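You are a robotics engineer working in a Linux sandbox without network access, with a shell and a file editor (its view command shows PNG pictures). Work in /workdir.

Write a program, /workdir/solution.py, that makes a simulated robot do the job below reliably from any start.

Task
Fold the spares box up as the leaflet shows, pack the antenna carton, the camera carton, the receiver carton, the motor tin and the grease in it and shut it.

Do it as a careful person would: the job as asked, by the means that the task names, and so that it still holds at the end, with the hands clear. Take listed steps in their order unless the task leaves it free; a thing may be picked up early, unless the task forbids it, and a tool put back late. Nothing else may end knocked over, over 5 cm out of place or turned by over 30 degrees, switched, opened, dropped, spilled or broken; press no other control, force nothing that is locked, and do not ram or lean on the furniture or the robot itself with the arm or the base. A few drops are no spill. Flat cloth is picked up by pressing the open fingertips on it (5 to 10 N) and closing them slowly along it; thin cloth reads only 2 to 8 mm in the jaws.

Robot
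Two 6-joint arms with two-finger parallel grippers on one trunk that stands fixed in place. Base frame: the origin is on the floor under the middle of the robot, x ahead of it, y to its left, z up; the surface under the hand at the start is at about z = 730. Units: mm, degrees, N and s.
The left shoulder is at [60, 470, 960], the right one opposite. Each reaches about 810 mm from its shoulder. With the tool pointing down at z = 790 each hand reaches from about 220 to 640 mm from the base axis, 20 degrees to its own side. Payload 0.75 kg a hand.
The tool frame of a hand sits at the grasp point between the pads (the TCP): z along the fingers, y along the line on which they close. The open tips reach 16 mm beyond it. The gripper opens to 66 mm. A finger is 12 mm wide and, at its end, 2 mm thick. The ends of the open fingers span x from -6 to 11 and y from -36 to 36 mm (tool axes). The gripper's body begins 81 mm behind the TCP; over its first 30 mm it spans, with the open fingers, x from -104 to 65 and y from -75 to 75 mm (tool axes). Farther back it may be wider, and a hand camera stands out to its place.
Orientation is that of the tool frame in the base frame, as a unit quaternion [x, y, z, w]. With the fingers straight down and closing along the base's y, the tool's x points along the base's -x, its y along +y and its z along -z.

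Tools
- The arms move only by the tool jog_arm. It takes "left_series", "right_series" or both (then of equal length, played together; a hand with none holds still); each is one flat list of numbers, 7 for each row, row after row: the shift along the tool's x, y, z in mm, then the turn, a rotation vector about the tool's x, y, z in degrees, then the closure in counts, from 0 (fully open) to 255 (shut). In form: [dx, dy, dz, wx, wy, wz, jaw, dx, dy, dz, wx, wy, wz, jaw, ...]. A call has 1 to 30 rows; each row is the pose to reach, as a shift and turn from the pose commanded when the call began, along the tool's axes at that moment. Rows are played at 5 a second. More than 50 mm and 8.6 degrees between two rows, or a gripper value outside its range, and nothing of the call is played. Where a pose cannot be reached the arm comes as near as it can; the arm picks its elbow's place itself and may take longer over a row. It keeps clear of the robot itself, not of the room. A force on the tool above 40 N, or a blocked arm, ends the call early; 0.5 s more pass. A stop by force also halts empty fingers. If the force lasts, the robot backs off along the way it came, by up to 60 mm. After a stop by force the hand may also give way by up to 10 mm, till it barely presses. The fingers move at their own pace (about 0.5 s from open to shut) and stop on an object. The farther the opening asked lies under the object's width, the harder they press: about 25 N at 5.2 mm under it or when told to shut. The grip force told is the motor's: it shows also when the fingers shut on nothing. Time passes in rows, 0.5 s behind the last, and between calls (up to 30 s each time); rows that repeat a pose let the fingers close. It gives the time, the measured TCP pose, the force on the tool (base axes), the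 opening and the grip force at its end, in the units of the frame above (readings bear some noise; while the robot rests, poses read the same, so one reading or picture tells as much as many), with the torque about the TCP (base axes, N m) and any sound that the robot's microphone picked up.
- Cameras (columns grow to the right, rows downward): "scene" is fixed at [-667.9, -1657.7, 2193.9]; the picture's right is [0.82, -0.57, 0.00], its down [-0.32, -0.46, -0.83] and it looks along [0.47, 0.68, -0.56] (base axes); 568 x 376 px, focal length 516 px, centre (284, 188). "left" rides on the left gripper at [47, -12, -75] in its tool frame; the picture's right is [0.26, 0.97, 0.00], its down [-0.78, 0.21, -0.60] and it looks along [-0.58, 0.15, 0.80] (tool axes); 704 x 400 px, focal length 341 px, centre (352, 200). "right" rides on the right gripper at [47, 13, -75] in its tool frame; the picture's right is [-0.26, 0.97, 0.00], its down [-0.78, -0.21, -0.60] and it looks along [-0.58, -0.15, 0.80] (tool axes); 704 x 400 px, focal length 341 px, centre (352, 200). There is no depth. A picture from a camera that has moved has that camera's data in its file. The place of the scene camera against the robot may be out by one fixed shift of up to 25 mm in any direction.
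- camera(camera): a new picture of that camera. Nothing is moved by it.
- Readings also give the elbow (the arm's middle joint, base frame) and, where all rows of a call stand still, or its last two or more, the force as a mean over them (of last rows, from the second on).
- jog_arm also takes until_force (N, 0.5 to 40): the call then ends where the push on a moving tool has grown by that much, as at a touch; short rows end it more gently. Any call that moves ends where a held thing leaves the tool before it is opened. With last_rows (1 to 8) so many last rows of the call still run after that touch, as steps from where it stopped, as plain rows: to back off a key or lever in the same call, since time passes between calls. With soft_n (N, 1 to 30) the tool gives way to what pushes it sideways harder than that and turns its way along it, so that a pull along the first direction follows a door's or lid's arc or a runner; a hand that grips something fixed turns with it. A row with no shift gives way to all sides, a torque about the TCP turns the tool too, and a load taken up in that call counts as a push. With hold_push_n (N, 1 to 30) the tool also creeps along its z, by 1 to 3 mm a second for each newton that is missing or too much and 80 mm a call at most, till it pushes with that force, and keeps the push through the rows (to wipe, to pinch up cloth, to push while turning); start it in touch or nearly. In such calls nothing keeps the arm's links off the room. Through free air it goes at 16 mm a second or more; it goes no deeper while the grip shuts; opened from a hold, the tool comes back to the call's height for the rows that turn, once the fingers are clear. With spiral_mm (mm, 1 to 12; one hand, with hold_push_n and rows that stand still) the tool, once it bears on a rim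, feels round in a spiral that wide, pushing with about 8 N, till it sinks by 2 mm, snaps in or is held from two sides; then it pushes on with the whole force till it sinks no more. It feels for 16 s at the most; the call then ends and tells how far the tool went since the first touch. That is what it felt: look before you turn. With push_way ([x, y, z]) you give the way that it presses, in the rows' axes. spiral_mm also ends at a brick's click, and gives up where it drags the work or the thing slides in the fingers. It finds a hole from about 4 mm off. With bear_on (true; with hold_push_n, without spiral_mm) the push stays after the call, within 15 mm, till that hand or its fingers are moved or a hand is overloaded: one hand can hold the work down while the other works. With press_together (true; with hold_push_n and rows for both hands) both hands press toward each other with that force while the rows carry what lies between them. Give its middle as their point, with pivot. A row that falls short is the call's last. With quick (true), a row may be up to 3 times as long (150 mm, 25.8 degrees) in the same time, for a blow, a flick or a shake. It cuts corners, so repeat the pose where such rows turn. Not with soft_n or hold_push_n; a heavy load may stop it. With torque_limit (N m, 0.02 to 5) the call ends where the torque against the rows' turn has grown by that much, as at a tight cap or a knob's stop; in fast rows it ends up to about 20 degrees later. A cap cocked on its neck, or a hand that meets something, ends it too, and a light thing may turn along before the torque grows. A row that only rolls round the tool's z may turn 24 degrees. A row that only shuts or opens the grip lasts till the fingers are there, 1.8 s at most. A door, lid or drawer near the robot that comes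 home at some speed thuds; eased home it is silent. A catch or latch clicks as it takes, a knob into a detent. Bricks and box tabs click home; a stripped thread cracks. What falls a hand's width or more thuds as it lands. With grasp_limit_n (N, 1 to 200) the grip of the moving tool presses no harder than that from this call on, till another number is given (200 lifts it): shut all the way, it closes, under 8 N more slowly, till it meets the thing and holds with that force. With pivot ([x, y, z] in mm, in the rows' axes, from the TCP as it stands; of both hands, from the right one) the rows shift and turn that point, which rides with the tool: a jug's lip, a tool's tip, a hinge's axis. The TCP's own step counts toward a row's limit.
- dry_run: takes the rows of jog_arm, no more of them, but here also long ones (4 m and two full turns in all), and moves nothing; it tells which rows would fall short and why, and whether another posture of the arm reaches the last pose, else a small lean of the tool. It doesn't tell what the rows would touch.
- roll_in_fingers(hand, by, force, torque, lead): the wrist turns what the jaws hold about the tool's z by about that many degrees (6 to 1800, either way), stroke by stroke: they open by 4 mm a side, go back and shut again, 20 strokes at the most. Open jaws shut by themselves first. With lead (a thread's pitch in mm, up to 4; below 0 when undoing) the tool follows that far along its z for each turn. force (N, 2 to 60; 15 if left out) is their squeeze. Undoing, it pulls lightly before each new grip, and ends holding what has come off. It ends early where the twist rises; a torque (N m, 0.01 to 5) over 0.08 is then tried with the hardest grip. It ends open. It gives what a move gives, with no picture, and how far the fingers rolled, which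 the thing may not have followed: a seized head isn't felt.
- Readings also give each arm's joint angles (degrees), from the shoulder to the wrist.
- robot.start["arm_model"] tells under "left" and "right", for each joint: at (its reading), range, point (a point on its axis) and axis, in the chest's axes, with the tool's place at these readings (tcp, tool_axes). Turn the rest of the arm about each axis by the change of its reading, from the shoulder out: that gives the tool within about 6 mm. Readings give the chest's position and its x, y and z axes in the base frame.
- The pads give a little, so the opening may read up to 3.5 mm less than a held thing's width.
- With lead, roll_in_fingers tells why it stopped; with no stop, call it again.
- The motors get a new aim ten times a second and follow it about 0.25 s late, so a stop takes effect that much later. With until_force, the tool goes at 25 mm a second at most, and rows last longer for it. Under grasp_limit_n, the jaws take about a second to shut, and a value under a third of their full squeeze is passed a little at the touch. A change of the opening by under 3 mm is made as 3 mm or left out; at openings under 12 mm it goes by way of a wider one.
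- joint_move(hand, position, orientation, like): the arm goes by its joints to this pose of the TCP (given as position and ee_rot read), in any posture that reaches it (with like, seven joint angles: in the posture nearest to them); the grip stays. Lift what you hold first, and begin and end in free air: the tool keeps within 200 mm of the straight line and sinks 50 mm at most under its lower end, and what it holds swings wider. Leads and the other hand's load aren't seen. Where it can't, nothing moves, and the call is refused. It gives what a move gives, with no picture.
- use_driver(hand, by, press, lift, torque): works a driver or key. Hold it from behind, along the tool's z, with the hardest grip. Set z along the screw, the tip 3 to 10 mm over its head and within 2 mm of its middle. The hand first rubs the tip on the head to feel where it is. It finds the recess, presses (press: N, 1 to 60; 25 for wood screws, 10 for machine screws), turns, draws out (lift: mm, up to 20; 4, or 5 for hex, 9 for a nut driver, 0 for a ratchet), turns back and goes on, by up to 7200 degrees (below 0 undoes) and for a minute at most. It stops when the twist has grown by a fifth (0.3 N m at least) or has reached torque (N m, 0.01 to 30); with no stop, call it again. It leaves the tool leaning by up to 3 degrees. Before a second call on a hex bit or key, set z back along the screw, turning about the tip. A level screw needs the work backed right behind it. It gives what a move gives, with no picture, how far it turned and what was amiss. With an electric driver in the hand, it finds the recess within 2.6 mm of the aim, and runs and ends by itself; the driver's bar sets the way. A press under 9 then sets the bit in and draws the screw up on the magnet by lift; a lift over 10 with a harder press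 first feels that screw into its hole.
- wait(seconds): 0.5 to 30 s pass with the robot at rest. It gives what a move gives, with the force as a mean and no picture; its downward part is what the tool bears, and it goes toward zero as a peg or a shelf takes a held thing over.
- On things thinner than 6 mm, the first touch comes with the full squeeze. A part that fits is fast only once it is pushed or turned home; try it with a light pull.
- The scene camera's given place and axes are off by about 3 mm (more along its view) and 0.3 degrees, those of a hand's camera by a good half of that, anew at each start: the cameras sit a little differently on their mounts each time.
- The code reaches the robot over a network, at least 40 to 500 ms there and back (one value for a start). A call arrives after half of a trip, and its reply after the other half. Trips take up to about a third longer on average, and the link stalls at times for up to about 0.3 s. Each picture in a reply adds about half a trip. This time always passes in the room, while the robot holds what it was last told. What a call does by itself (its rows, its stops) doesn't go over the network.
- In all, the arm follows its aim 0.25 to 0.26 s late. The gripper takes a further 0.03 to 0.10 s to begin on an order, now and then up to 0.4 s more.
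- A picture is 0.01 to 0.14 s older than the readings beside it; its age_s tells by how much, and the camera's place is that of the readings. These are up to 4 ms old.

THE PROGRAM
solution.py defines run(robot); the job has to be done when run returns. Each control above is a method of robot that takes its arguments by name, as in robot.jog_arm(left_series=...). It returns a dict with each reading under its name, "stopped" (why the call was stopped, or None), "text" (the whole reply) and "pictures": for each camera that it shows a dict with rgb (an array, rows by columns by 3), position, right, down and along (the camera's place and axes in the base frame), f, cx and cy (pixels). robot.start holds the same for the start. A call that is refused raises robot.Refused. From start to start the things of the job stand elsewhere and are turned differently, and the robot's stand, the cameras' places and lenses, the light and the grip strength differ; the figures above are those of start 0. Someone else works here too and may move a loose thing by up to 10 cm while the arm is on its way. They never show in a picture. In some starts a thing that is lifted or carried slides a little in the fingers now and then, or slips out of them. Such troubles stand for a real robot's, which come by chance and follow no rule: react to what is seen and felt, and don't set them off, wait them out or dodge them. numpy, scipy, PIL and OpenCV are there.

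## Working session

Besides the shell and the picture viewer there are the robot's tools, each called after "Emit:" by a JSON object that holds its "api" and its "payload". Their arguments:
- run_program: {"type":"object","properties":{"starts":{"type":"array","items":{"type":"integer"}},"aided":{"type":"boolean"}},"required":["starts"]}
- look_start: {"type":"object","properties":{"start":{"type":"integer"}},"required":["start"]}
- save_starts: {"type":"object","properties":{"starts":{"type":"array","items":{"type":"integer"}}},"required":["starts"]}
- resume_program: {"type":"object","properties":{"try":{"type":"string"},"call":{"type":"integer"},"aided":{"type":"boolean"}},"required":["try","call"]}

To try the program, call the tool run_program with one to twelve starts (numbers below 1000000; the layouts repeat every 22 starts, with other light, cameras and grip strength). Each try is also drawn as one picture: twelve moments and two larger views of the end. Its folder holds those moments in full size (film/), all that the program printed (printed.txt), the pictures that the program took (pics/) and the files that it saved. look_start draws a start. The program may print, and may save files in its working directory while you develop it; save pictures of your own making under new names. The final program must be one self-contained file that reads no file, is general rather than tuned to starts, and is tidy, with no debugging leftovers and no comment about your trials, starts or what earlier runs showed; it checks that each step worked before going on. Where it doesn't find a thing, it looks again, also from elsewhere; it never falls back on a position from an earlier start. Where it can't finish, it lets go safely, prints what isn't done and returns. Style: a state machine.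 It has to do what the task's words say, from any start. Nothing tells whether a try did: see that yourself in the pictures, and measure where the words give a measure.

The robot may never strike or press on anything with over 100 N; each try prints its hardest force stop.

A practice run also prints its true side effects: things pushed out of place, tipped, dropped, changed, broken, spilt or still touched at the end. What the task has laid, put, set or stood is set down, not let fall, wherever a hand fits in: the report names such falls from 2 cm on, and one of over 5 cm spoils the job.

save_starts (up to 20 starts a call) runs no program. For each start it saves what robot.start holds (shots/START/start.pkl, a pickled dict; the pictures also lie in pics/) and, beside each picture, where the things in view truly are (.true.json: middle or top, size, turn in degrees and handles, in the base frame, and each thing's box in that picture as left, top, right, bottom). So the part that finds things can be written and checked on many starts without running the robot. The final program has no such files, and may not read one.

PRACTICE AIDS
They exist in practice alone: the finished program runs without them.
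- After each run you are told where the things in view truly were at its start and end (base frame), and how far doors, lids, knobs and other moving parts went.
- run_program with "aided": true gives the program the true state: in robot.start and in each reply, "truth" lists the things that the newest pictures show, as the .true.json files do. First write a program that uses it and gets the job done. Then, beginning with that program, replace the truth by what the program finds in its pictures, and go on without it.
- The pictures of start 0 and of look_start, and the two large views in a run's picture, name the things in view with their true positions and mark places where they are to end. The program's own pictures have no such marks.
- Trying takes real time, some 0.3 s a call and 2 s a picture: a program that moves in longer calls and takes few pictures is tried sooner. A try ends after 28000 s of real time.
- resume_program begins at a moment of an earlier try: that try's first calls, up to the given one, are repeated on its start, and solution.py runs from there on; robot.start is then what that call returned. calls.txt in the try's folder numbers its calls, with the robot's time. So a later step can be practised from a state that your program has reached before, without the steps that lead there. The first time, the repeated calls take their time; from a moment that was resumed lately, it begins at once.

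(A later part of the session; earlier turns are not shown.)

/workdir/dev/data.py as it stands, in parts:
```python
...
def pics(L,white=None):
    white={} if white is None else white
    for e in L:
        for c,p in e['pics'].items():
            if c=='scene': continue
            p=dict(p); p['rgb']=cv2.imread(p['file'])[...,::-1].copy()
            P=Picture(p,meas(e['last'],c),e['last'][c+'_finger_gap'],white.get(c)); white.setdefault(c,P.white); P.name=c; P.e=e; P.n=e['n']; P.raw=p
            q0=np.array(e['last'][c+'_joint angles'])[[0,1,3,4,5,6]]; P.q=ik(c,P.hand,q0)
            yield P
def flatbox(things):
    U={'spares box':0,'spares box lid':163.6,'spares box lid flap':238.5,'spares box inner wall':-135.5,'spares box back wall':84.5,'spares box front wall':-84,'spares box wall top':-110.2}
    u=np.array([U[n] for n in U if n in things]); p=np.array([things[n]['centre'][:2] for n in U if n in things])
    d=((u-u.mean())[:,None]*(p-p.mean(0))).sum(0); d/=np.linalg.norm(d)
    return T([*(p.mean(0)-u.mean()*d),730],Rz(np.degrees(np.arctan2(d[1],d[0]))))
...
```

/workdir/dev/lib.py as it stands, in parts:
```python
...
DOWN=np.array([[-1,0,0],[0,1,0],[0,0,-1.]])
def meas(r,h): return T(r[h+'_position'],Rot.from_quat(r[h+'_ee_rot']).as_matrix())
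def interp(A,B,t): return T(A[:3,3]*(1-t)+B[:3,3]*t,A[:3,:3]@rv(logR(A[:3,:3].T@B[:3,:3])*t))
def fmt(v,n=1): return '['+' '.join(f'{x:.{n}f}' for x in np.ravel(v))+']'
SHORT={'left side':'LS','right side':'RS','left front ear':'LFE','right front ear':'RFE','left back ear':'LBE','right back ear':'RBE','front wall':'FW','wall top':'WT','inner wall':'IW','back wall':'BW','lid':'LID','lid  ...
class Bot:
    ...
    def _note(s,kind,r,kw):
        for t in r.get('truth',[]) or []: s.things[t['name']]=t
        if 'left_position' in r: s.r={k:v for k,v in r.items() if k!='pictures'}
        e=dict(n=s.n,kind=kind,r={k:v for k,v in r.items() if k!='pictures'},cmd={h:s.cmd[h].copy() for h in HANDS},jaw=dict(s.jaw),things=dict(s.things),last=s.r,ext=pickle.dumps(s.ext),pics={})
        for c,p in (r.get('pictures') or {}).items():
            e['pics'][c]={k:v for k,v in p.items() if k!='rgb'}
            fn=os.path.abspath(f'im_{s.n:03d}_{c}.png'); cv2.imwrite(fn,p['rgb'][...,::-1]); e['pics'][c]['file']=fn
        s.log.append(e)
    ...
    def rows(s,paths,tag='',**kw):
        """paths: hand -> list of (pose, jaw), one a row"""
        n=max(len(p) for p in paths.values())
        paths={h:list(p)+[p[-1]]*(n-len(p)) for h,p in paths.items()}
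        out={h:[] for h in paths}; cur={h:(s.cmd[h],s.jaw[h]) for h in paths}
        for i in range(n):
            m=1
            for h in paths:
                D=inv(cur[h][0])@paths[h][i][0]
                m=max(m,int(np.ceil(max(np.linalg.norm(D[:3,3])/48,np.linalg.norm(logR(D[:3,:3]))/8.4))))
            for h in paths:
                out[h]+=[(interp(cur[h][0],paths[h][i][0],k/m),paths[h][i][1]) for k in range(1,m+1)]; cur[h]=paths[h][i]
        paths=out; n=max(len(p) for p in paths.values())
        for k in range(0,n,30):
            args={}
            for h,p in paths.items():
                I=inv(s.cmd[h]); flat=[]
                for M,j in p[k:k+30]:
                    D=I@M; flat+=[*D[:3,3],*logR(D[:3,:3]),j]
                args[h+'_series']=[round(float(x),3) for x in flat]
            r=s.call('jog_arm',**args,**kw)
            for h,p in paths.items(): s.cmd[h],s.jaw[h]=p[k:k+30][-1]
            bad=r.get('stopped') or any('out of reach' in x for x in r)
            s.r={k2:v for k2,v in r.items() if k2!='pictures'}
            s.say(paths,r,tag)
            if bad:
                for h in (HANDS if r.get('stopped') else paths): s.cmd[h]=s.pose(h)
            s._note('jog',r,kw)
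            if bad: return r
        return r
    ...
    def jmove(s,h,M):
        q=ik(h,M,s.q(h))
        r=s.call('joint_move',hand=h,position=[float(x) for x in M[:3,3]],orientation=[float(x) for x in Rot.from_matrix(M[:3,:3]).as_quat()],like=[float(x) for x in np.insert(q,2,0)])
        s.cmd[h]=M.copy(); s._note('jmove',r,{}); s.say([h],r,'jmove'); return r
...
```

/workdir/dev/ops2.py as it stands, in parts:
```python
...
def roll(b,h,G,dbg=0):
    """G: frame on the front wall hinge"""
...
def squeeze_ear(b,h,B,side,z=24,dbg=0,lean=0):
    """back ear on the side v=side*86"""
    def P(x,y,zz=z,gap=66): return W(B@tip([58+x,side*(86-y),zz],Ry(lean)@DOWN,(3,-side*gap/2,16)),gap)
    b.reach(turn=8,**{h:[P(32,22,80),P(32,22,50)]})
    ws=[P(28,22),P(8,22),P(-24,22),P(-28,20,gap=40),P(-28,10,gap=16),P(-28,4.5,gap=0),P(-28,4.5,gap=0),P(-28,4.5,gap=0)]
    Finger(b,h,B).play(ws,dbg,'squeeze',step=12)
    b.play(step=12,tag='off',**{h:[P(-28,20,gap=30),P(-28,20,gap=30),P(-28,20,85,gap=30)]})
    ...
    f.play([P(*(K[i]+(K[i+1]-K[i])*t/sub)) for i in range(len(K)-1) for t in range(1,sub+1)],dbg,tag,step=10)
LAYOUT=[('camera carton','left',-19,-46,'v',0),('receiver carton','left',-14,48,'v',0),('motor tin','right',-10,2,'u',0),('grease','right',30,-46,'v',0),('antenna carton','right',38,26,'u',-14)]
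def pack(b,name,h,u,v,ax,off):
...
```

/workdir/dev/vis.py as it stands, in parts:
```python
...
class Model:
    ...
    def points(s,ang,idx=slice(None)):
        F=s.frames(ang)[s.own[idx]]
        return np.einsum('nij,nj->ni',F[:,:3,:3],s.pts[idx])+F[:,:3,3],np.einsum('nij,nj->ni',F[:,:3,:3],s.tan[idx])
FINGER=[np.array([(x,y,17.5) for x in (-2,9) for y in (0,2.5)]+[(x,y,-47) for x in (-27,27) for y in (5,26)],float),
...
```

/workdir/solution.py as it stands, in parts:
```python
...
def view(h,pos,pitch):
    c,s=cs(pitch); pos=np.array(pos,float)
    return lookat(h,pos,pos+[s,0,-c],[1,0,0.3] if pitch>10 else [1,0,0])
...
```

```bash
mkdir -p /workdir/src; cd /workdir/src; cat > 1_geo.py <<'E'
"""Folds the spares box, packs the five spares in it and shuts it.

The hand cameras first measure the flat card from several postures, which calibrates both arms. After that every
move is planned in the box's own frame (u towards the lid, v to its left, z up from the table) and is checked by
fitting a hinged model of the card to a new picture. Units are mm, degrees and N.
"""
from collections import Counter, namedtuple
from dataclasses import dataclass
from itertools import product

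import cv2
import numpy as np
from scipy.spatial.transform import Rotation

TABLE = 730.0
SIGN = {"left": 1, "right": -1}
OTHER = {"left": "right", "right": "left"}


class Trouble(Exception):
    """A step did not work out."""


# ---------------------------------------------------------------------------------------------------- geometry

def frame(shift=(0, 0, 0), turn=(0, 0, 0)):
    pose = np.eye(4)
    pose[:3, :3] = cv2.Rodrigues(np.radians(np.asarray(turn, float)))[0]
    pose[:3, 3] = shift
    return pose


def at(x, y, z):
    return frame((x, y, z))


def rx(angle):
    return frame(turn=(angle, 0, 0))


def ry(angle):
    return frame(turn=(0, angle, 0))


def rz(angle):
    return frame(turn=(0, 0, angle))


def on_table(x, y, yaw=0.0):
    return frame((x, y, TABLE), (0, 0, yaw))


def yaw_of(pose):
    return float(np.degrees(np.arctan2(pose[1, 0], pose[0, 0])))


def inverse(pose):
    result = np.eye(4)
    result[:3, :3] = pose[:3, :3].T
    result[:3, 3] = -pose[:3, :3].T @ pose[:3, 3]
    return result


def apply(pose, points):
    return np.asarray(points, float) @ pose[:3, :3].T + pose[:3, 3]


def step_between(start, end):
    """Shift and rotation vector that lead from one pose to another, in the axes of the first."""
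    step = inverse(start) @ end
    return np.r_[step[:3, 3], Rotation.from_matrix(step[:3, :3]).as_rotvec(degrees=True)]


def apart(start, end):
    step = step_between(start, end)
    return np.linalg.norm(step[:3]), np.linalg.norm(step[3:])


def blend(start, end, share):
    step = step_between(start, end) * share
    return start @ frame(step[:3], step[3:])


def raised(pose, height):
    return at(0, 0, height) @ pose


def ray(angle):
    """Direction (y, z) of a panel that lay towards -y and has been folded by this angle."""
    return np.array([-np.cos(np.radians(angle)), np.sin(np.radians(angle))])


def tween(keys, parts):
    """The key rows with evenly spaced rows between them."""
    keys = np.array(keys, float)
    return [keys[0]] + [a + (b - a) * k / parts for a, b in zip(keys, keys[1:]) for k in range(1, parts + 1)]


def block(xs, ys, zs):
    return np.array(list(product(xs, ys, zs)), float)


DOWN = ry(180)
MIRROR = np.diag([1.0, -1.0, 1.0, 1.0])
FINGERTIPS = at(-3, 0, -16)


# -------------------------------------------------------------------------------------------------------- arms

class Arm:
    """One arm's kinematics, as built and as calibrated."""

    UPPER, FOREARM, WRIST = np.array([59.55, 0.0, 300.0]), 300.0, 199.7
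    RANGE = np.array([[-175, 175], [-104, 70], [12, 178], [-175, 175], [-105, 126], [-175, 175]], float)
    # Expected errors of: joint zeros, shoulder place and tilt, elbow, forearm, camera place and axes.
    SPREAD = np.array([.8, .4, .5, 2.5, 2, 2.5, 4, 4, 4, .3, .3] + [1.4] * 6 + [1.6] * 3 + [.15] * 3)
    PERFECT = np.zeros(len(SPREAD))

    def __init__(self, name):
        self.shoulder = np.array([60.0, 470.0 * SIGN[name], 960.0])
        self.sense = np.array([-SIGN[name], 1, 1, -SIGN[name], 1, -SIGN[name]])
        self.errors = self.PERFECT.copy()

    def links(self, joints, errors):
        a = (joints + errors[:6]) * self.sense
        chain = [frame(self.shoulder + errors[6:9], (*errors[9:11], 0)) @ rz(a[0])]
        for link in (ry(a[1]), frame(self.UPPER + errors[11:14], (0, a[2] - 90, 0)),
                     frame(errors[14:17] + (self.FOREARM, 0, 0), (a[3], 0, 0)), ry(a[4]),
                     frame((self.WRIST, 0, 0), (a[5], 0, 0)), ry(90)):
            chain.append(chain[-1] @ link)
        return chain

    def read_pose(self, joints):
        return self.links(joints, self.PERFECT)[-1]

    def true_pose(self, joints):
        return self.links(joints, self.errors)[-1]

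    def camera(self, joints, mount, errors=None):
        errors = self.errors if errors is None else errors
        return self.links(joints, errors)[-1] @ mount @ frame(errors[17:20], errors[20:23])

    def read_joints(self, pose, like):
        """Joint angles at which the arm would read this pose; a wrist out of reach gives a stretched arm."""
        wrist = pose[:3, 3] - self.WRIST * pose[:3, 2] - self.shoulder
        upper, crank = np.linalg.norm(self.UPPER), np.degrees(np.arctan2(self.UPPER[0], self.UPPER[2]))
        span = np.clip(np.linalg.norm(wrist), 20, upper + self.FOREARM - 1e-6)
        waist = np.degrees(np.arctan2(wrist[1], wrist[0]))
        rise = np.degrees(np.arctan2(wrist[2], np.hypot(wrist[0], wrist[1])))
        spread = np.degrees(np.arccos((upper ** 2 + span ** 2 - self.FOREARM ** 2) / (2 * upper * span)))
        bend = np.degrees(np.arccos((upper ** 2 + self.FOREARM ** 2 - span ** 2) / (2 * upper * self.FOREARM)))
        shoulder, elbow = 90 - rise - spread - crank, 180 - bend + crank
        r = inverse(rz(waist) @ ry(shoulder + elbow - 90)) @ pose @ ry(-90)
        pitch = np.degrees(np.arccos(np.clip(r[0, 0], -1, 1)))
        choices = [self.sense * (waist, shoulder, elbow, np.degrees(np.arctan2(s * r[1, 0], -s * r[2, 0])), s * pitch,
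                                 np.degrees(np.arctan2(s * r[0, 1], s * r[0, 2]))) for s in (1, -1)]
        return min(choices, key=lambda joints: np.abs(joints - like)[3:5].sum())

    def solve(self, pose, like=(0, 0, 90, 0, 70, 0)):
        """Joint readings at which the tool truly has this pose."""
        goal = pose
        for _ in range(3):
            joints = self.read_joints(goal, np.asarray(like)) - self.errors[:6]
            goal = goal @ inverse(self.true_pose(joints)) @ pose
        return joints

    def margin(self, joints):
        """Degrees left to the nearest joint limit or to a straight wrist."""
        return min(np.min(joints - self.RANGE[:, 0]), np.min(self.RANGE[:, 1] - joints), abs(joints[4]) - 4)

    def torques(self, joints, force):
        """Joint torques (N m) that make the tool push with this force."""
        chain = self.links(joints, self.errors)
        return self.sense * [np.cross(link[:3, axis], chain[-1][:3, 3] - link[:3, 3]) @ force / 1000
                             for link, axis in zip(chain, (2, 1, 1, 0, 1, 0))]


@dataclass
class Way:
    """A waypoint: true tool pose, jaw opening, and the force that the tool is to push with (base axes)."""
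    pose: np.ndarray
    gap: float
    force: np.ndarray = (0.0, 0.0, 0.0)

    def towards(self, other, share):
        return Way(blend(self.pose, other.pose, share), self.gap + (other.gap - self.gap) * share,
                   np.add(self.force, np.subtract(other.force, self.force) * share))

    def slack(self):
        return Way(self.pose, self.gap)

    def raised(self, height):
        return Way(raised(self.pose, height), self.gap)


class Hand:
    """A hand's readings, and the commands that bring its soft, sticky joints to a waypoint."""

    FRICTION = np.array([.14, .68, .5, .2, .28, .25])
    STIFFNESS = np.array([1.2, 3.5, 3.8, .8, 2.3, .5])

    def __init__(self, name, reply):
        self.name, self.arm = name, Arm(name)
        self.trend, self.drift = np.zeros(6), np.zeros(6)
        self.read(reply)
        self.aim = Way(self.pose, self.gap)
        self.sent = self.reading

    def read(self, reply):
        turn = Rotation.from_quat(reply[self.name + "_ee_rot"]).as_rotvec(degrees=True)
        self.reading = frame(reply[self.name + "_position"], turn)
        self.joints = self.arm.read_joints(self.reading, np.delete(reply[self.name + "_joint angles"], 2))
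        self.gap = reply[self.name + "_finger_gap"]

    @property
    def pose(self):
        return self.arm.true_pose(self.joints)

    def settle(self):
        """Takes the place where the hand stands as its aim."""
        self.aim = Way(self.pose, self.aim.gap)

    def commands(self, start, ways):
        joints, result = self.arm.solve(start.pose, self.joints), []
        for way in ways:
            before, joints = joints, self.arm.solve(way.pose, joints)
            if self.arm.margin(joints) < 0.5:
                raise Trouble(f"the {self.name} hand cannot reach {way.pose[:3, 3].round()}")
            self.trend = np.clip(self.trend + (joints - before) / 0.06, -1, 1)
            wrist = way.pose[:3, 3] - Arm.WRIST * way.pose[:3, 2] - self.arm.shoulder
            sag = np.array([0, 0.0019 * np.hypot(wrist[0], wrist[1]), .43, 0, 0, 0])
            lead = self.FRICTION * self.trend + self.arm.torques(joints, way.force) / self.STIFFNESS
            result.append((self.arm.read_pose(joints - sag - self.drift + lead), way.gap))
        return result

    def learn(self, joints_before):
        """Takes the lag that is left after a move through free air into account."""
        wanted = self.arm.solve(self.aim.pose, self.joints)
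        moved = (np.abs(self.trend) > 0.99) & (np.abs(wanted - joints_before) > 0.1)
        self.drift = np.clip(self.drift + 0.8 * moved * (self.joints - wanted), -0.8, 0.8)


class Rig:
    """Both hands, and all calls to the robot."""

    def __init__(self, robot):
        self.robot = robot
        self.hands = {name: Hand(name, robot.start) for name in SIGN}
        self.heard = ""

    def call(self, control, **arguments):
        try:
            reply = getattr(self.robot, control)(**arguments)
        except self.robot.Refused as refusal:
            raise Trouble(f"{control} was refused: {refusal}") from refusal
        if "left_position" in reply:
            for hand in self.hands.values():
                hand.read(reply)
        self.heard += reply.get("heard") or ""
        return reply

    def swing(self, name, pose):
        """A joint move; afterwards the commanded pose is known exactly."""
        hand = self.hands[name]
        joints = hand.arm.solve(pose)
        command = hand.arm.read_pose(joints)
        self.call("joint_move", hand=name, position=command[:3, 3].tolist(),
                  orientation=Rotation.from_matrix(command[:3, :3]).as_quat().tolist(),
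                  like=np.insert(joints, 2, 0).tolist())
        hand.sent = command
        hand.settle()

    def play(self, paths, step=25, turn=7, dwell=0, free=False, **options):
        """Runs hands through their waypoints, which are paired one to one. With free, no contact is expected."""
        hands = [self.hands[name] for name in paths]
        if free:
            for hand in hands:
                hand.settle()
        count = max(len(path) for path in paths.values())
        keys = [[hand.aim, *paths[hand.name]] + paths[hand.name][-1:] * (count - len(paths[hand.name])) for hand in hands]
        dense = [[] for _ in hands]
        for i in range(count):
            size = max(max(*np.divide(apart(key[i].pose, key[i + 1].pose), (step, turn)),
                           np.linalg.norm(np.subtract(key[i + 1].force, key[i].force)) / 6) for key in keys)
            parts = max(1, int(np.ceil(size - 1e-6)))
            for ways, key in zip(dense, keys):
                ways += [key[i].towards(key[i + 1], k / parts) for k in range(1, parts + 1)]
        rows = [hand.commands(hand.aim, ways + ways[-1:] * dwell) for hand, ways in zip(hands, dense)]
        before = [hand.joints for hand in hands]
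        for hand, key in zip(hands, keys):
            hand.aim = key[-1]
        self.send(hands, list(zip(*rows)), options)
        if free:
            for hand, joints in zip(hands, before):
                hand.learn(joints)

    def send(self, hands, rows, options):
        """Sends rows of (command, gap), one pair for each hand, in as many calls as they need."""
        short, last = [], [hand.sent for hand in hands]
        for row in rows:
            parts = 1 + int(max(max(np.divide(apart(a, b), (48, 8.4))) for a, (b, _) in zip(last, row)))
            short += [[(blend(a, b, k / parts), gap) for a, (b, gap) in zip(last, row)] for k in range(1, parts + 1)]
            last = [command for command, _ in row]
        for first in range(0, len(short), 30):
            series = {}
            for hand, column in zip(hands, zip(*short[first:first + 30])):
                series[hand.name + "_series"] = [round(float(value), 3) for command, gap in column for value in
                                                 (*step_between(hand.sent, command), np.clip(255 - gap * 255 / 66, 0, 255))]
                hand.sent = column[-1][0]
            reply = self.call("jog_arm", **series, **options)
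            reason = reply["stopped"] or next((key for key in reply if "out of reach" in key), None)
            if reason:
                for hand in self.hands.values():
                    hand.sent = hand.reading
                    hand.settle()
                raise Trouble(reason)

    def route(self, name, goal, clear):
        """Waypoints up to a clear height, over to the goal with the wrist turning within its range, and down."""
        hand = self.hands[name]
        start, end = (raised(pose, max(0, TABLE + clear + 16 - pose[2, 3])) for pose in (hand.pose, goal.pose))
        ends = hand.joints, hand.arm.solve(end, hand.joints)
        ways = [Way(start, hand.aim.gap)]
        parts = 1 + int(np.abs(ends[1] - ends[0]).max() / 40)
        for share in np.arange(1, parts) / parts:
            pose = hand.arm.true_pose(ends[0] + (ends[1] - ends[0]) * share)
            pose[:3, 3] = start[:3, 3] + (end[:3, 3] - start[:3, 3]) * share
            ways.append(Way(pose, hand.aim.gap + (goal.gap - hand.aim.gap) * share))
        return ways + [Way(end, goal.gap), goal]

    def go(self, name, *ways, clear=85, exact=True):
        """Travels to the first waypoint from above, on through the others, and corrects what is left."""
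        hand = self.hands[name]
        self.play({name: self.route(name, ways[0], clear) + list(ways[1:])}, step=30, turn=8, free=True)
        for _ in range(2 * exact):
            if apart(hand.pose, hand.aim.pose)[0] > 1.2:
                self.play({name: [hand.aim]}, free=True)


class Bench:
    """Writes a hand's moves in a frame whose -y points to that hand's side, as for the right hand."""

    def __init__(self, hand, pose):
        self.hand, self.pose = hand, pose
        self.flip = MIRROR if hand.name == "left" else np.eye(4)

    def way(self, tool, gap, force=(0, 0)):
        axes = self.pose @ self.flip
        return Way(axes @ tool @ self.flip, gap, axes[:3, 1:3] @ force)

    def tips(self, point, lean, gap, force=(0, 0), offset=0.0):
        """Puts the middle of the fingertips at (y, z); the hand leans to its own side."""
        return self.way(at(0, *point) @ rx(lean) @ DOWN @ FINGERTIPS @ at(0, -offset, 0), gap, force)

    def outer(self, point, lean, gap, force=(0, 0)):
        return self.tips(point, lean, gap, force, -gap / 2)

    def inner(self, point, lean, gap, force=(0, 0)):
        return self.tips(point, lean, gap, force, gap / 2 + 1)

    def outer_place(self):
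        tool = self.flip @ inverse(self.pose) @ self.hand.pose @ self.flip
        return apply(tool, (3, -self.hand.gap / 2, 16))[1:]

E
cat > 2_vis.py <<'E'

# ---------------------------------------------------------------------------------------------------- the card

CARD = 3.0
SIDE_V, EAR_U, WING_V, WING_U = 86.0, 58.0, 80.5, 174.0
FRONT_U, BACK_U, LID_U, FLAP_U = 61.5, 62.0, 107.3, 220.0
WALL, WALL_TOP = 45.0, 7.6


def card_panels():
    """For each panel: its parent, a point and the direction of its crease, and its outline on the flat card."""
    def strip(u0, u1, v):
        return [(u0, -v), (u1, -v), (u1, v), (u0, v)]

    panels = {
        "base": (None, (0, 0), (1, 0), strip(-FRONT_U, BACK_U, 86.5)),
        "front wall": ("base", (-FRONT_U, 0), (0, 1), strip(-106.5, -FRONT_U, 87.5)),
        "wall top": ("front wall", (-106.5, 0), (0, 1), strip(-114.1, -106.5, 84.3)),
        "inner wall": ("wall top", (-114.1, 0), (0, 1), strip(-158.4, -114.1, 83)),
        "back wall": ("base", (BACK_U, 0), (0, -1), strip(BACK_U, LID_U, 87.4)),
        "lid": ("back wall", (LID_U, 0), (0, -1), strip(LID_U, FLAP_U, 83.2)),
        "flap": ("lid", (FLAP_U, 0), (0, -1), [(FLAP_U, -77.6), (256.8, -65.8), (256.8, 65.8), (FLAP_U, 77.6)])}
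    for name, s in SIGN.items():
        for part, parent, point, axis, outline in (
                ("side", "base", (0, s * SIDE_V), (s, 0), [(-59.6, 86), (59.6, 86), (59.6, 132), (-59.6, 132)]),
                ("front ear", name + " side", (-EAR_U, 0), (0, 1),
                 [(-118.5, 89.8), (-58, 89.8), (-58, 130.1), (-98.5, 130.1), (-118.5, 120.1)]),
                ("back ear", name + " side", (EAR_U, 0), (0, -1),
                 [(58, 89.8), (110.3, 89.8), (110.3, 120.1), (90.3, 130.1), (58, 130.1)]),
                ("wing", "lid", (0, s * WING_V), (s, 0), [(213.7, 82), (198.8, 119.5), (154, 119.5), (138.6, 112),
                                                          (125.4, 102.4), (116.7, 93.8), (112.3, 87.3), (110.6, 82)]),
                ("tab", "inner wall", (0, 0), (0, 1), [(-161, 30), (-158.4, 30), (-158.4, 63), (-161, 63)])):
            panels[f"{name} {part}"] = (parent, point, axis, [(u, s * v) for u, v in outline])
    return panels


class Card:
    """The hinged model of the card, with sample points along all its edges."""

    def __init__(self):
        self.panels = card_panels()
        self.corners, samples = [], []
        for index, (*_, outline) in enumerate(self.panels.values()):
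            outline = np.array(outline, float)
            self.corners.append(np.array([(*point, z) for point in outline for z in (0, CARD)]))
            for a, b in zip(outline, np.roll(outline, -1, 0)):
                length = np.linalg.norm(b - a)
                count = int(length / 4)
                samples += [(index, *(a + (b - a) * (k + 0.5) / count), z, *(b - a) / length, 0)
                            for k in range(count) for z in (0, CARD)]
        samples = np.array(samples)
        self.owner, self.points, self.tangents = samples[:, 0].astype(int), samples[:, 1:4], samples[:, 4:]

    def frames(self, pose, angles):
        frames = {None: pose}
        for name, (parent, point, axis, _) in self.panels.items():
            frames[name] = frames[parent]
            if angles.get(name):
                crease = np.array([*point, CARD / 2])
                frames[name] = frames[parent] @ frame(crease, np.multiply([*axis, 0], angles[name])) @ frame(-crease)
        return np.array([frames[name] for name in self.panels])

    def solids(self, pose, angles):
        return [apply(panel, corners) for panel, corners in zip(self.frames(pose, angles), self.corners)]

    def samples(self, pose, angles, chosen=slice(None)):
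        frames = self.frames(pose, angles)[self.owner[chosen]]
        return (np.einsum("nij,nj->ni", frames[:, :3, :3], self.points[chosen]) + frames[:, :3, 3],
                np.einsum("nij,nj->ni", frames[:, :3, :3], self.tangents[chosen]))


MODEL = Card()


# ---------------------------------------------------------------------------------------------------- pictures

def finger_solids(gap):
    finger = [np.vstack([block((-2, 9), (0, 2.5), (17.5,)), block((-27, 27), (5, 26), (-47,))]),
              block((-27, 29), (5, 30), (-72, -47))]
    return [(part + (0, gap / 2, 0)) * (1, s, 1) for part in finger for s in (1, -1)]


HAND_SOLIDS = [block((-26, 28), (-80, 80), (-101, -69)), block((-107, -30), (-25, 25), (-148, -92)),
               block((25, 70), (-33, 33), (-100, -64)), block((-40, 40), (-40, 40), (-260, -98))]


def fill_hull(mask, points, value):
    cv2.fillConvexPoly(mask, cv2.convexHull(np.round(points * 8).astype(np.int32)), value, shift=3)


class View:
    """What a camera sees from one place, past the solids that block it."""

    def __init__(self, camera, lens, blockers):
        self.camera, self.to_camera = camera, inverse(camera)
        self.focal, self.centre, self.shape = lens
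        self.free = cv2.erode(1 - self.silhouette(blockers), np.ones((11, 11), np.uint8))

    def pixels(self, points):
        seen = apply(self.to_camera, points)
        return self.centre + self.focal * seen[..., :2] / np.maximum(seen[..., 2:], 1.0)

    def silhouette(self, solids):
        mask, near = np.zeros(self.shape, np.uint8), 3.0
        for solid in solids:
            seen = apply(self.to_camera, solid)
            front, behind = seen[seen[:, 2] > near], seen[seen[:, 2] <= near]
            if len(front):
                cuts = [a + (b - a) * (a[2] - near) / (a[2] - b[2]) for b in behind for a in front]
                front = np.vstack([front, *cuts])
                fill_hull(mask, self.centre + self.focal * front[:, :2] / front[:, 2:], 1)
        return mask

    @staticmethod
    def sample(image, pixels, method=cv2.INTER_LINEAR):
        pixels = pixels.astype(np.float32)
        return cv2.remap(image, pixels[..., 0], pixels[..., 1], method, borderValue=0)

    def plan(self, image, centre, half, cell, height):
        """The image redrawn on a level square round this point; rows run along x, columns along y."""
        steps = np.arange(-half, half + 1) * cell
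        x, y = np.meshgrid(centre[0] + steps, centre[1] + steps, indexing="ij")
        return self.sample(image, self.pixels(np.stack([x, y, np.full_like(x, height)], -1)))

    def cast(self, points, height):
        """Where the rays from the camera through these points meet a level plane."""
        eye = self.camera[:3, 3]
        return (eye + (points - eye) * (eye[2] - height) / np.maximum(eye[2] - points[..., 2:], 1e-3))[..., :2]

    def ground(self, pixel, height):
        return self.cast(apply(self.camera, [*(np.subtract(pixel, self.centre) / self.focal), 1]), height)

    def outline(self, pose, angles):
        """The model's samples that lie on its visible silhouette: indices, pixels and outward normals."""
        points, tangents = MODEL.samples(pose, angles)
        pixels = self.pixels(points)
        along = self.pixels(points + tangents) - pixels
        normals = along[:, ::-1] * (1, -1) / (np.linalg.norm(along, axis=1, keepdims=True) + 1e-9)
        across = pixels[:, None] + normals[:, None] * np.array([-4, -2.5, -1.3, 0, 1.3, 2.5, 4])[:, None]
        inside = self.sample(self.silhouette(MODEL.solids(pose, angles)), across, cv2.INTER_NEAREST)
        outward = inside[:, :2].all(1) & ~inside[:, 4:].any(1)
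        inward = inside[:, 5:].all(1) & ~inside[:, :3].any(1)
        normals[inward] *= -1
        chosen = np.flatnonzero((outward | inward) & self.sample(self.free, across, cv2.INTER_NEAREST).all(1))
        return chosen, pixels[chosen], normals[chosen]

    def slopes(self, pose, angles, loose, outline):
        """How far the outline moves outward for each shift and turn of the box and for each loose crease."""
        chosen, pixels, normals = outline
        nudged = [(pose @ frame(*np.split(step, 2)), angles) for step in np.eye(6) * 0.01]
        nudged += [(pose, {**angles, name: angles[name] + 0.01}) for name in loose]
        return np.array([((self.pixels(MODEL.samples(*state, chosen)[0]) - pixels) * normals).sum(1) / 0.01
                         for state in nudged]).T


class Picture(View):
    """A view with its image, split into brightness and two colour ratios that shading does not change."""

    def __init__(self, camera, lens, blockers, rgb, white):
        super().__init__(camera, lens, blockers)
        logs = np.log(cv2.GaussianBlur(rgb.astype(np.float32), (0, 0), 0.7) + 4)
        self.light = logs.mean(2)
        warm, green = logs[..., 0] - logs[..., 2], logs[..., 1] - (logs[..., 0] + logs[..., 2]) / 2
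        if white is None:
            lit = (self.free > 0) & (self.light > np.log(35))
            white = np.percentile(warm[lit], 20) + 0.01, np.median(green[lit & (warm < np.percentile(warm[lit], 30))])
        self.white, self.warm, self.green = white, warm - white[0], green - white[1]
        self.usable = self.free * ((self.warm < 1.0) & (self.warm > -0.3) & (np.abs(self.green - 0.02) < 0.16))
        self.card = (np.clip((self.warm - 0.2) / 0.1, -1, 1) * self.usable).astype(np.float32)

    def edges(self, pixels, normals, radius):
        """Distance along each normal to the card's edge, NaN where none shows."""
        pitch = max(0.5, radius / 16)
        width = max(3, round(3 / pitch))
        half = int(radius / pitch) + width + 1
        steps = np.arange(-half, half + 1) * pitch
        across = pixels[:, None] + normals[:, None] * steps[:, None]
        warm = np.cumsum(np.pad(np.clip(self.sample(self.warm, across), -0.1, 0.5), ((0, 0), (1, 0))), 1)
        bad = np.cumsum(np.pad(self.sample(self.usable, across, cv2.INTER_NEAREST) == 0, ((0, 0), (1, 0))), 1)
        i = np.arange(width, len(steps) - width)
        inner, outer = (warm[:, i] - warm[:, i - width]) / width, (warm[:, i + width + 1] - warm[:, i + 1]) / width
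        drop = inner - outer
        valid = (bad[:, i + width + 1] == bad[:, i - width]) & (inner > 0.17) & (outer < 0.27) & (drop > 0.13)
        before, peak, after = drop[:, :-2], drop[:, 1:-1], drop[:, 2:]
        valid, offsets = valid[:, 1:-1] & (peak >= before) & (peak >= after), steps[i[1:-1]]
        best = np.arange(len(pixels)), np.argmax(valid * peak * (1 - 0.35 * (offsets / offsets[-1]) ** 2), 1)
        vertex = 0.5 * (before - after)[best] / np.minimum((before - 2 * peak + after)[best], -1e-4)
        return np.where(valid[best], offsets[best[1]] + pitch * vertex, np.nan)

    def overlap(self, pose, angles):
        """Card pixels less other pixels that the model covers."""
        return float(np.sum(self.card * self.silhouette(MODEL.solids(pose, angles))))

    def match(self, evidence, solids, around, reach, cell, height, yaws):
        """The place and yaw near a point at which the solids' silhouette covers the most evidence."""
        shadows = [[self.cast(apply(on_table(*around, yaw), solid), height) - around for solid in solids] for yaw in yaws]
        size = int(max(np.abs(part).max() for shadow in shadows for part in shadow) / cell) + 2
        slide = int(reach / cell)
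        plan = self.plan(evidence, around, size + slide, cell, height)
        best = -np.inf, None
        for yaw, shadow in zip(yaws, shadows):
            template = np.zeros((2 * size + 1,) * 2, np.float32)
            for part in shadow:
                fill_hull(template, part[:, ::-1] / cell + size, 1.0)
            _, score, _, (column, row) = cv2.minMaxLoc(cv2.matchTemplate(plan, template, cv2.TM_CCORR))
            if score > best[0]:
                best = score, on_table(*(np.subtract((row, column), slide) * cell + around), yaw)
        return best[1]


# --------------------------------------------------------------------------------------------- finding the box

Fit = namedtuple("Fit", "pose angles information found share")
CALIBRATED, UNCALIBRATED = (30, 30, 1.0, 0.25, 0.25, 10), (40, 40, 15, 4, 4, 10)


def align(picture, pose, angles, loose, spread, radii=(24, 12, 6, 3, 3)):
    """Fits the box's pose and its loose creases to the card's edges in a picture."""
    prior = 1 / np.r_[spread, np.full(len(loose), 5.0)] ** 2
    change = np.zeros(len(prior))
    fit = Fit(pose, angles, np.zeros((6, 6)), 0, 0.0)
    for radius in radii:
        outline = picture.outline(fit.pose, fit.angles)
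        if len(outline[0]) < 30:
            return fit._replace(found=0, share=0.0)
        offsets = picture.edges(*outline[1:], radius)
        seen = ~np.isnan(offsets)
        slopes, offsets = picture.slopes(fit.pose, fit.angles, loose, outline)[seen], offsets[seen]
        step = np.zeros(len(prior))
        for shrink in (4, 6, 8, 10):
            scale = max(0.6, radius / shrink)
            weighted = slopes.T * 0.25 / (scale ** 2 + (offsets - slopes @ step) ** 2)
            step = np.linalg.solve(weighted @ slopes + np.diag(prior), weighted @ offsets - prior * change)
        change += step
        found = int(np.sum(np.abs(offsets - slopes @ step) < 1.5))
        fit = Fit(fit.pose @ frame(step[:3], step[3:6]),
                  {**fit.angles, **{name: fit.angles[name] + d for name, d in zip(loose, step[6:])}},
                  (weighted @ slopes)[:6, :6], found, found / len(seen))
    return fit


def search(picture, angles, yaws):
    """The rough pose of the box, wherever it is in the picture."""
    solids = MODEL.solids(np.eye(4), angles)
    pose = picture.match(picture.card, solids, picture.ground(picture.centre, TABLE), 260, 5.0, TABLE, yaws)
    return picture.match(picture.card, solids, pose[:2, 3], 20, 3.0, TABLE, yaw_of(pose) + np.arange(-8, 9, 2))


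def measure(picture, pose, guesses, moved):
    """The best fit from several guesses of the crease angles; the moved creases are searched widely."""
    def scan(place, angles):
        for name in moved:
            tries = [{**angles, name: angles[name] + d} for d in range(-30, 31, 3)]
            angles = max(tries, key=lambda a, now=angles[name]: picture.overlap(place, a) - 6 * abs(a[name] - now))
        return angles

    fits = []
    for angles in guesses:
        loose = [name for name, angle in angles.items() if angle or name in moved]
        place = align(picture, pose, angles, [], CALIBRATED, (30, 16, 8, 4)).pose
        place = on_table(*place[:2, 3], yaw_of(place))
        fits.append(align(picture, place, scan(place, angles), loose, CALIBRATED, (10, 6, 4, 3, 3)))
    return max(fits, key=lambda fit: picture.overlap(fit.pose, fit.angles) + 300 * (fit is fits[0]))


Sighting = namedtuple("Sighting", "name joints mount box_in_camera information")


def calibrate(arms, sightings, box):
    """Fits both arms' errors and the flat card's place to all sightings. Returns that place and the worst misfit."""
    count = len(Arm.SPREAD)
    first = dict(zip(arms, (3, 3 + count)))
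    values = np.r_[box[:2, 3], yaw_of(box), *(arm.errors for arm in arms.values())]
    prior = np.r_[np.zeros(3), np.tile(Arm.SPREAD, 2) ** -2.0]

    def misfit(sighting, x):
        errors = x[first[sighting.name]:][:count]
        camera = arms[sighting.name].camera(sighting.joints, sighting.mount, errors)
        return step_between(camera @ sighting.box_in_camera, on_table(*x[:3]))

    floor = np.diag([.3, .3, .3, .05, .05, .05]) ** 2
    weights = [s.information @ np.linalg.inv(np.eye(6) + floor @ s.information) for s in sightings]
    for _ in range(3):
        matrix, gradient = np.diag(prior + 1e-6), prior * values
        for sighting, weight in zip(sightings, weights):
            now, slopes = misfit(sighting, values), np.zeros((6, len(values)))
            for i in (0, 1, 2, *range(first[sighting.name], first[sighting.name] + count)):
                slopes[:, i] = (misfit(sighting, values + 0.01 * (np.arange(len(values)) == i)) - now) / 0.01
            matrix, gradient = matrix + slopes.T @ weight @ slopes, gradient + slopes.T @ weight @ now
        values = values - np.linalg.solve(matrix, gradient)
    for name, arm in arms.items():
        arm.errors = values[first[name]:][:count]
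    return on_table(*values[:3]), max(misfit(s, values) @ w @ misfit(s, values) for s, w in zip(sightings, weights))


# ------------------------------------------------------------------------------------------ finding the spares

@dataclass
class Spare:
    name: str
    size: tuple     # length, width and height
    hue: float      # direction of its colour in the plane of the two colour ratios; the tin has none
    hand: str
    slot: tuple     # u, v and the yaw of its length in the box
    grip: float = 0.0  # where it is taken along its length

    @property
    def round(self):
        return self.size[0] == self.size[1]

    def solid(self, bottom=0.0):
        length, width, height = self.size
        if self.round:
            return np.array([(*ray(a) * width / 2, z) for a in range(0, 360, 15) for z in (bottom, height)])
        return block((-length / 2, length / 2), (-width / 2, width / 2), (bottom, height))


SPARES = (Spare("camera carton", (46, 38, 21), 186, "left", (-19, -46, 0)),
          Spare("receiver carton", (56, 34, 18), 95, "left", (-14, 48, 0)),
          Spare("motor tin", (46, 46, 22), None, "right", (-10, 2, 90)),
          Spare("grease", (36, 36, 20), 20, "right", (30, -46, 0)),
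          Spare("antenna carton", (92, 24, 20), -22, "right", (38, 26, 90), -14))


def find_coloured(picture, spare, floor):
    """Pose of a carton, or of the jar by its lid, standing this high over the table; None if it is not in full view."""
    off_hue = np.abs((np.degrees(np.arctan2(picture.green, picture.warm)) - spare.hue + 180) % 360 - 180)
    warm_colour = abs(spare.hue) < 45
    mask = (np.hypot(picture.warm, picture.green) > (0.62 if warm_colour else 0.24)) & (off_hue < (11 if warm_colour else 32))
    mask = cv2.morphologyEx((mask & (picture.free > 0)).astype(np.uint8), cv2.MORPH_CLOSE, np.ones((5, 5), np.uint8))
    blobs = sorted(cv2.findContours(mask, cv2.RETR_EXTERNAL, cv2.CHAIN_APPROX_SIMPLE)[0], key=cv2.contourArea)
    solid = spare.solid(spare.size[2] - 7 if spare.round else 0) + (0, 0, floor)
    top = TABLE + floor + spare.size[2]
    for blob in blobs[:-4:-1]:
        if cv2.contourArea(blob) < 120:
            break
        hull = np.zeros(picture.shape, np.uint8)
        cv2.fillConvexPoly(hull, cv2.convexHull(blob), 1)
        evidence = ((2.0 * hull - 1) * picture.free).astype(np.float32)
        pose = on_table(*picture.ground(np.argwhere(hull).mean(0)[::-1], top - spare.size[2] / 3))
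        if np.linalg.norm(pose[:3, 3] - picture.camera[:3, 3]) > 2 * (picture.camera[2, 3] - TABLE):
            continue
        for reach, cell, yaws in ((20, 1.5, np.arange(0, 180, 6)), (4, 0.6, np.arange(-5, 6))):
            pose = picture.match(evidence, [solid], pose[:2, 3], reach, cell, top, [0] if spare.round else yaw_of(pose) + yaws)
        shape = picture.silhouette([apply(pose, solid)])
        area = cv2.contourArea(cv2.convexHull(picture.pixels(apply(pose, solid)).astype(np.float32)))
        if np.sum(shape * picture.free) > 0.88 * area and np.sum(shape & hull) > 0.78 * np.sum((shape | hull) * picture.free):
            return raised(pose, floor)
    return None


def find_tin(picture, spare, floor):
    """Pose of the tin, by the dark label with its light lettering in the middle of its bare lid."""
    top, radius = TABLE + floor + spare.size[2], 20
    centre = picture.ground(picture.centre, top)
    half = int(0.9 * (picture.camera[2, 3] - top))
    plan = cv2.GaussianBlur(picture.plan(picture.light, centre, half, 1.0, top), (0, 0), 1.0)
    grey = (picture.free * (np.hypot(picture.warm, picture.green) < 0.26)).astype(np.float32)
    x, y = np.mgrid[-radius:radius + 1, -radius:radius + 1].astype(np.float32)
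    disc = (np.hypot(x, y) <= radius).astype(np.float32)
    disc /= disc.sum()
    clean = cv2.filter2D(picture.plan(grey, centre, half, 1.0, top), -1, disc) > 0.95
    contrast = np.sqrt(np.maximum(cv2.filter2D(plan ** 2, -1, disc) - cv2.filter2D(plan, -1, disc) ** 2, 0.15 ** 2))
    best = 0.72, None
    for angle in range(0, 180, 10):
        along, across = np.abs(x * ray(angle)[0] + y * ray(angle)[1]), np.abs(x * ray(angle)[1] - y * ray(angle)[0])
        label = 1.0 - ((along < 16) & (across < 7)) + 0.75 * ((along < 14) & (across < 3))
        label = cv2.GaussianBlur(label.astype(np.float32), (0, 0), 1.2)
        label -= np.sum(label * disc)
        kernel = label * disc / np.sqrt(np.sum(label ** 2 * disc))
        _, score, _, (column, row) = cv2.minMaxLoc(cv2.filter2D(plan, -1, kernel) / contrast * clean)
        if score > best[0]:
            best = score, raised(on_table(*(centre + (row, column) - half)), floor)
    return best[1]


def find_spare(picture, spare, floor=0.0):
    return (find_tin if spare.hue is None else find_coloured)(picture, spare, floor)


def bare_table(pictures, centre, half, cell):
    """A plan of where the pictures show smooth, grey table and nothing else."""
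    seen, busy = False, False
    for picture in pictures:
        light = cv2.GaussianBlur(picture.light, (0, 0), 1.0)
        slope = np.hypot(cv2.Sobel(light, cv2.CV_32F, 1, 0), cv2.Sobel(light, cv2.CV_32F, 0, 1)) / 8
        marked = (slope > 0.028) | (np.hypot(picture.warm, picture.green) > 0.3)
        marked = cv2.dilate((marked * picture.free).astype(np.uint8), np.ones((5, 5), np.uint8))
        seen = seen | (picture.plan(picture.free, centre, half, cell, TABLE) > 0)
        busy = busy | (picture.plan(marked, centre, half, cell, TABLE) > 0)
    return (seen & ~busy).astype(np.uint8)

E
```

```text
(no output)
```

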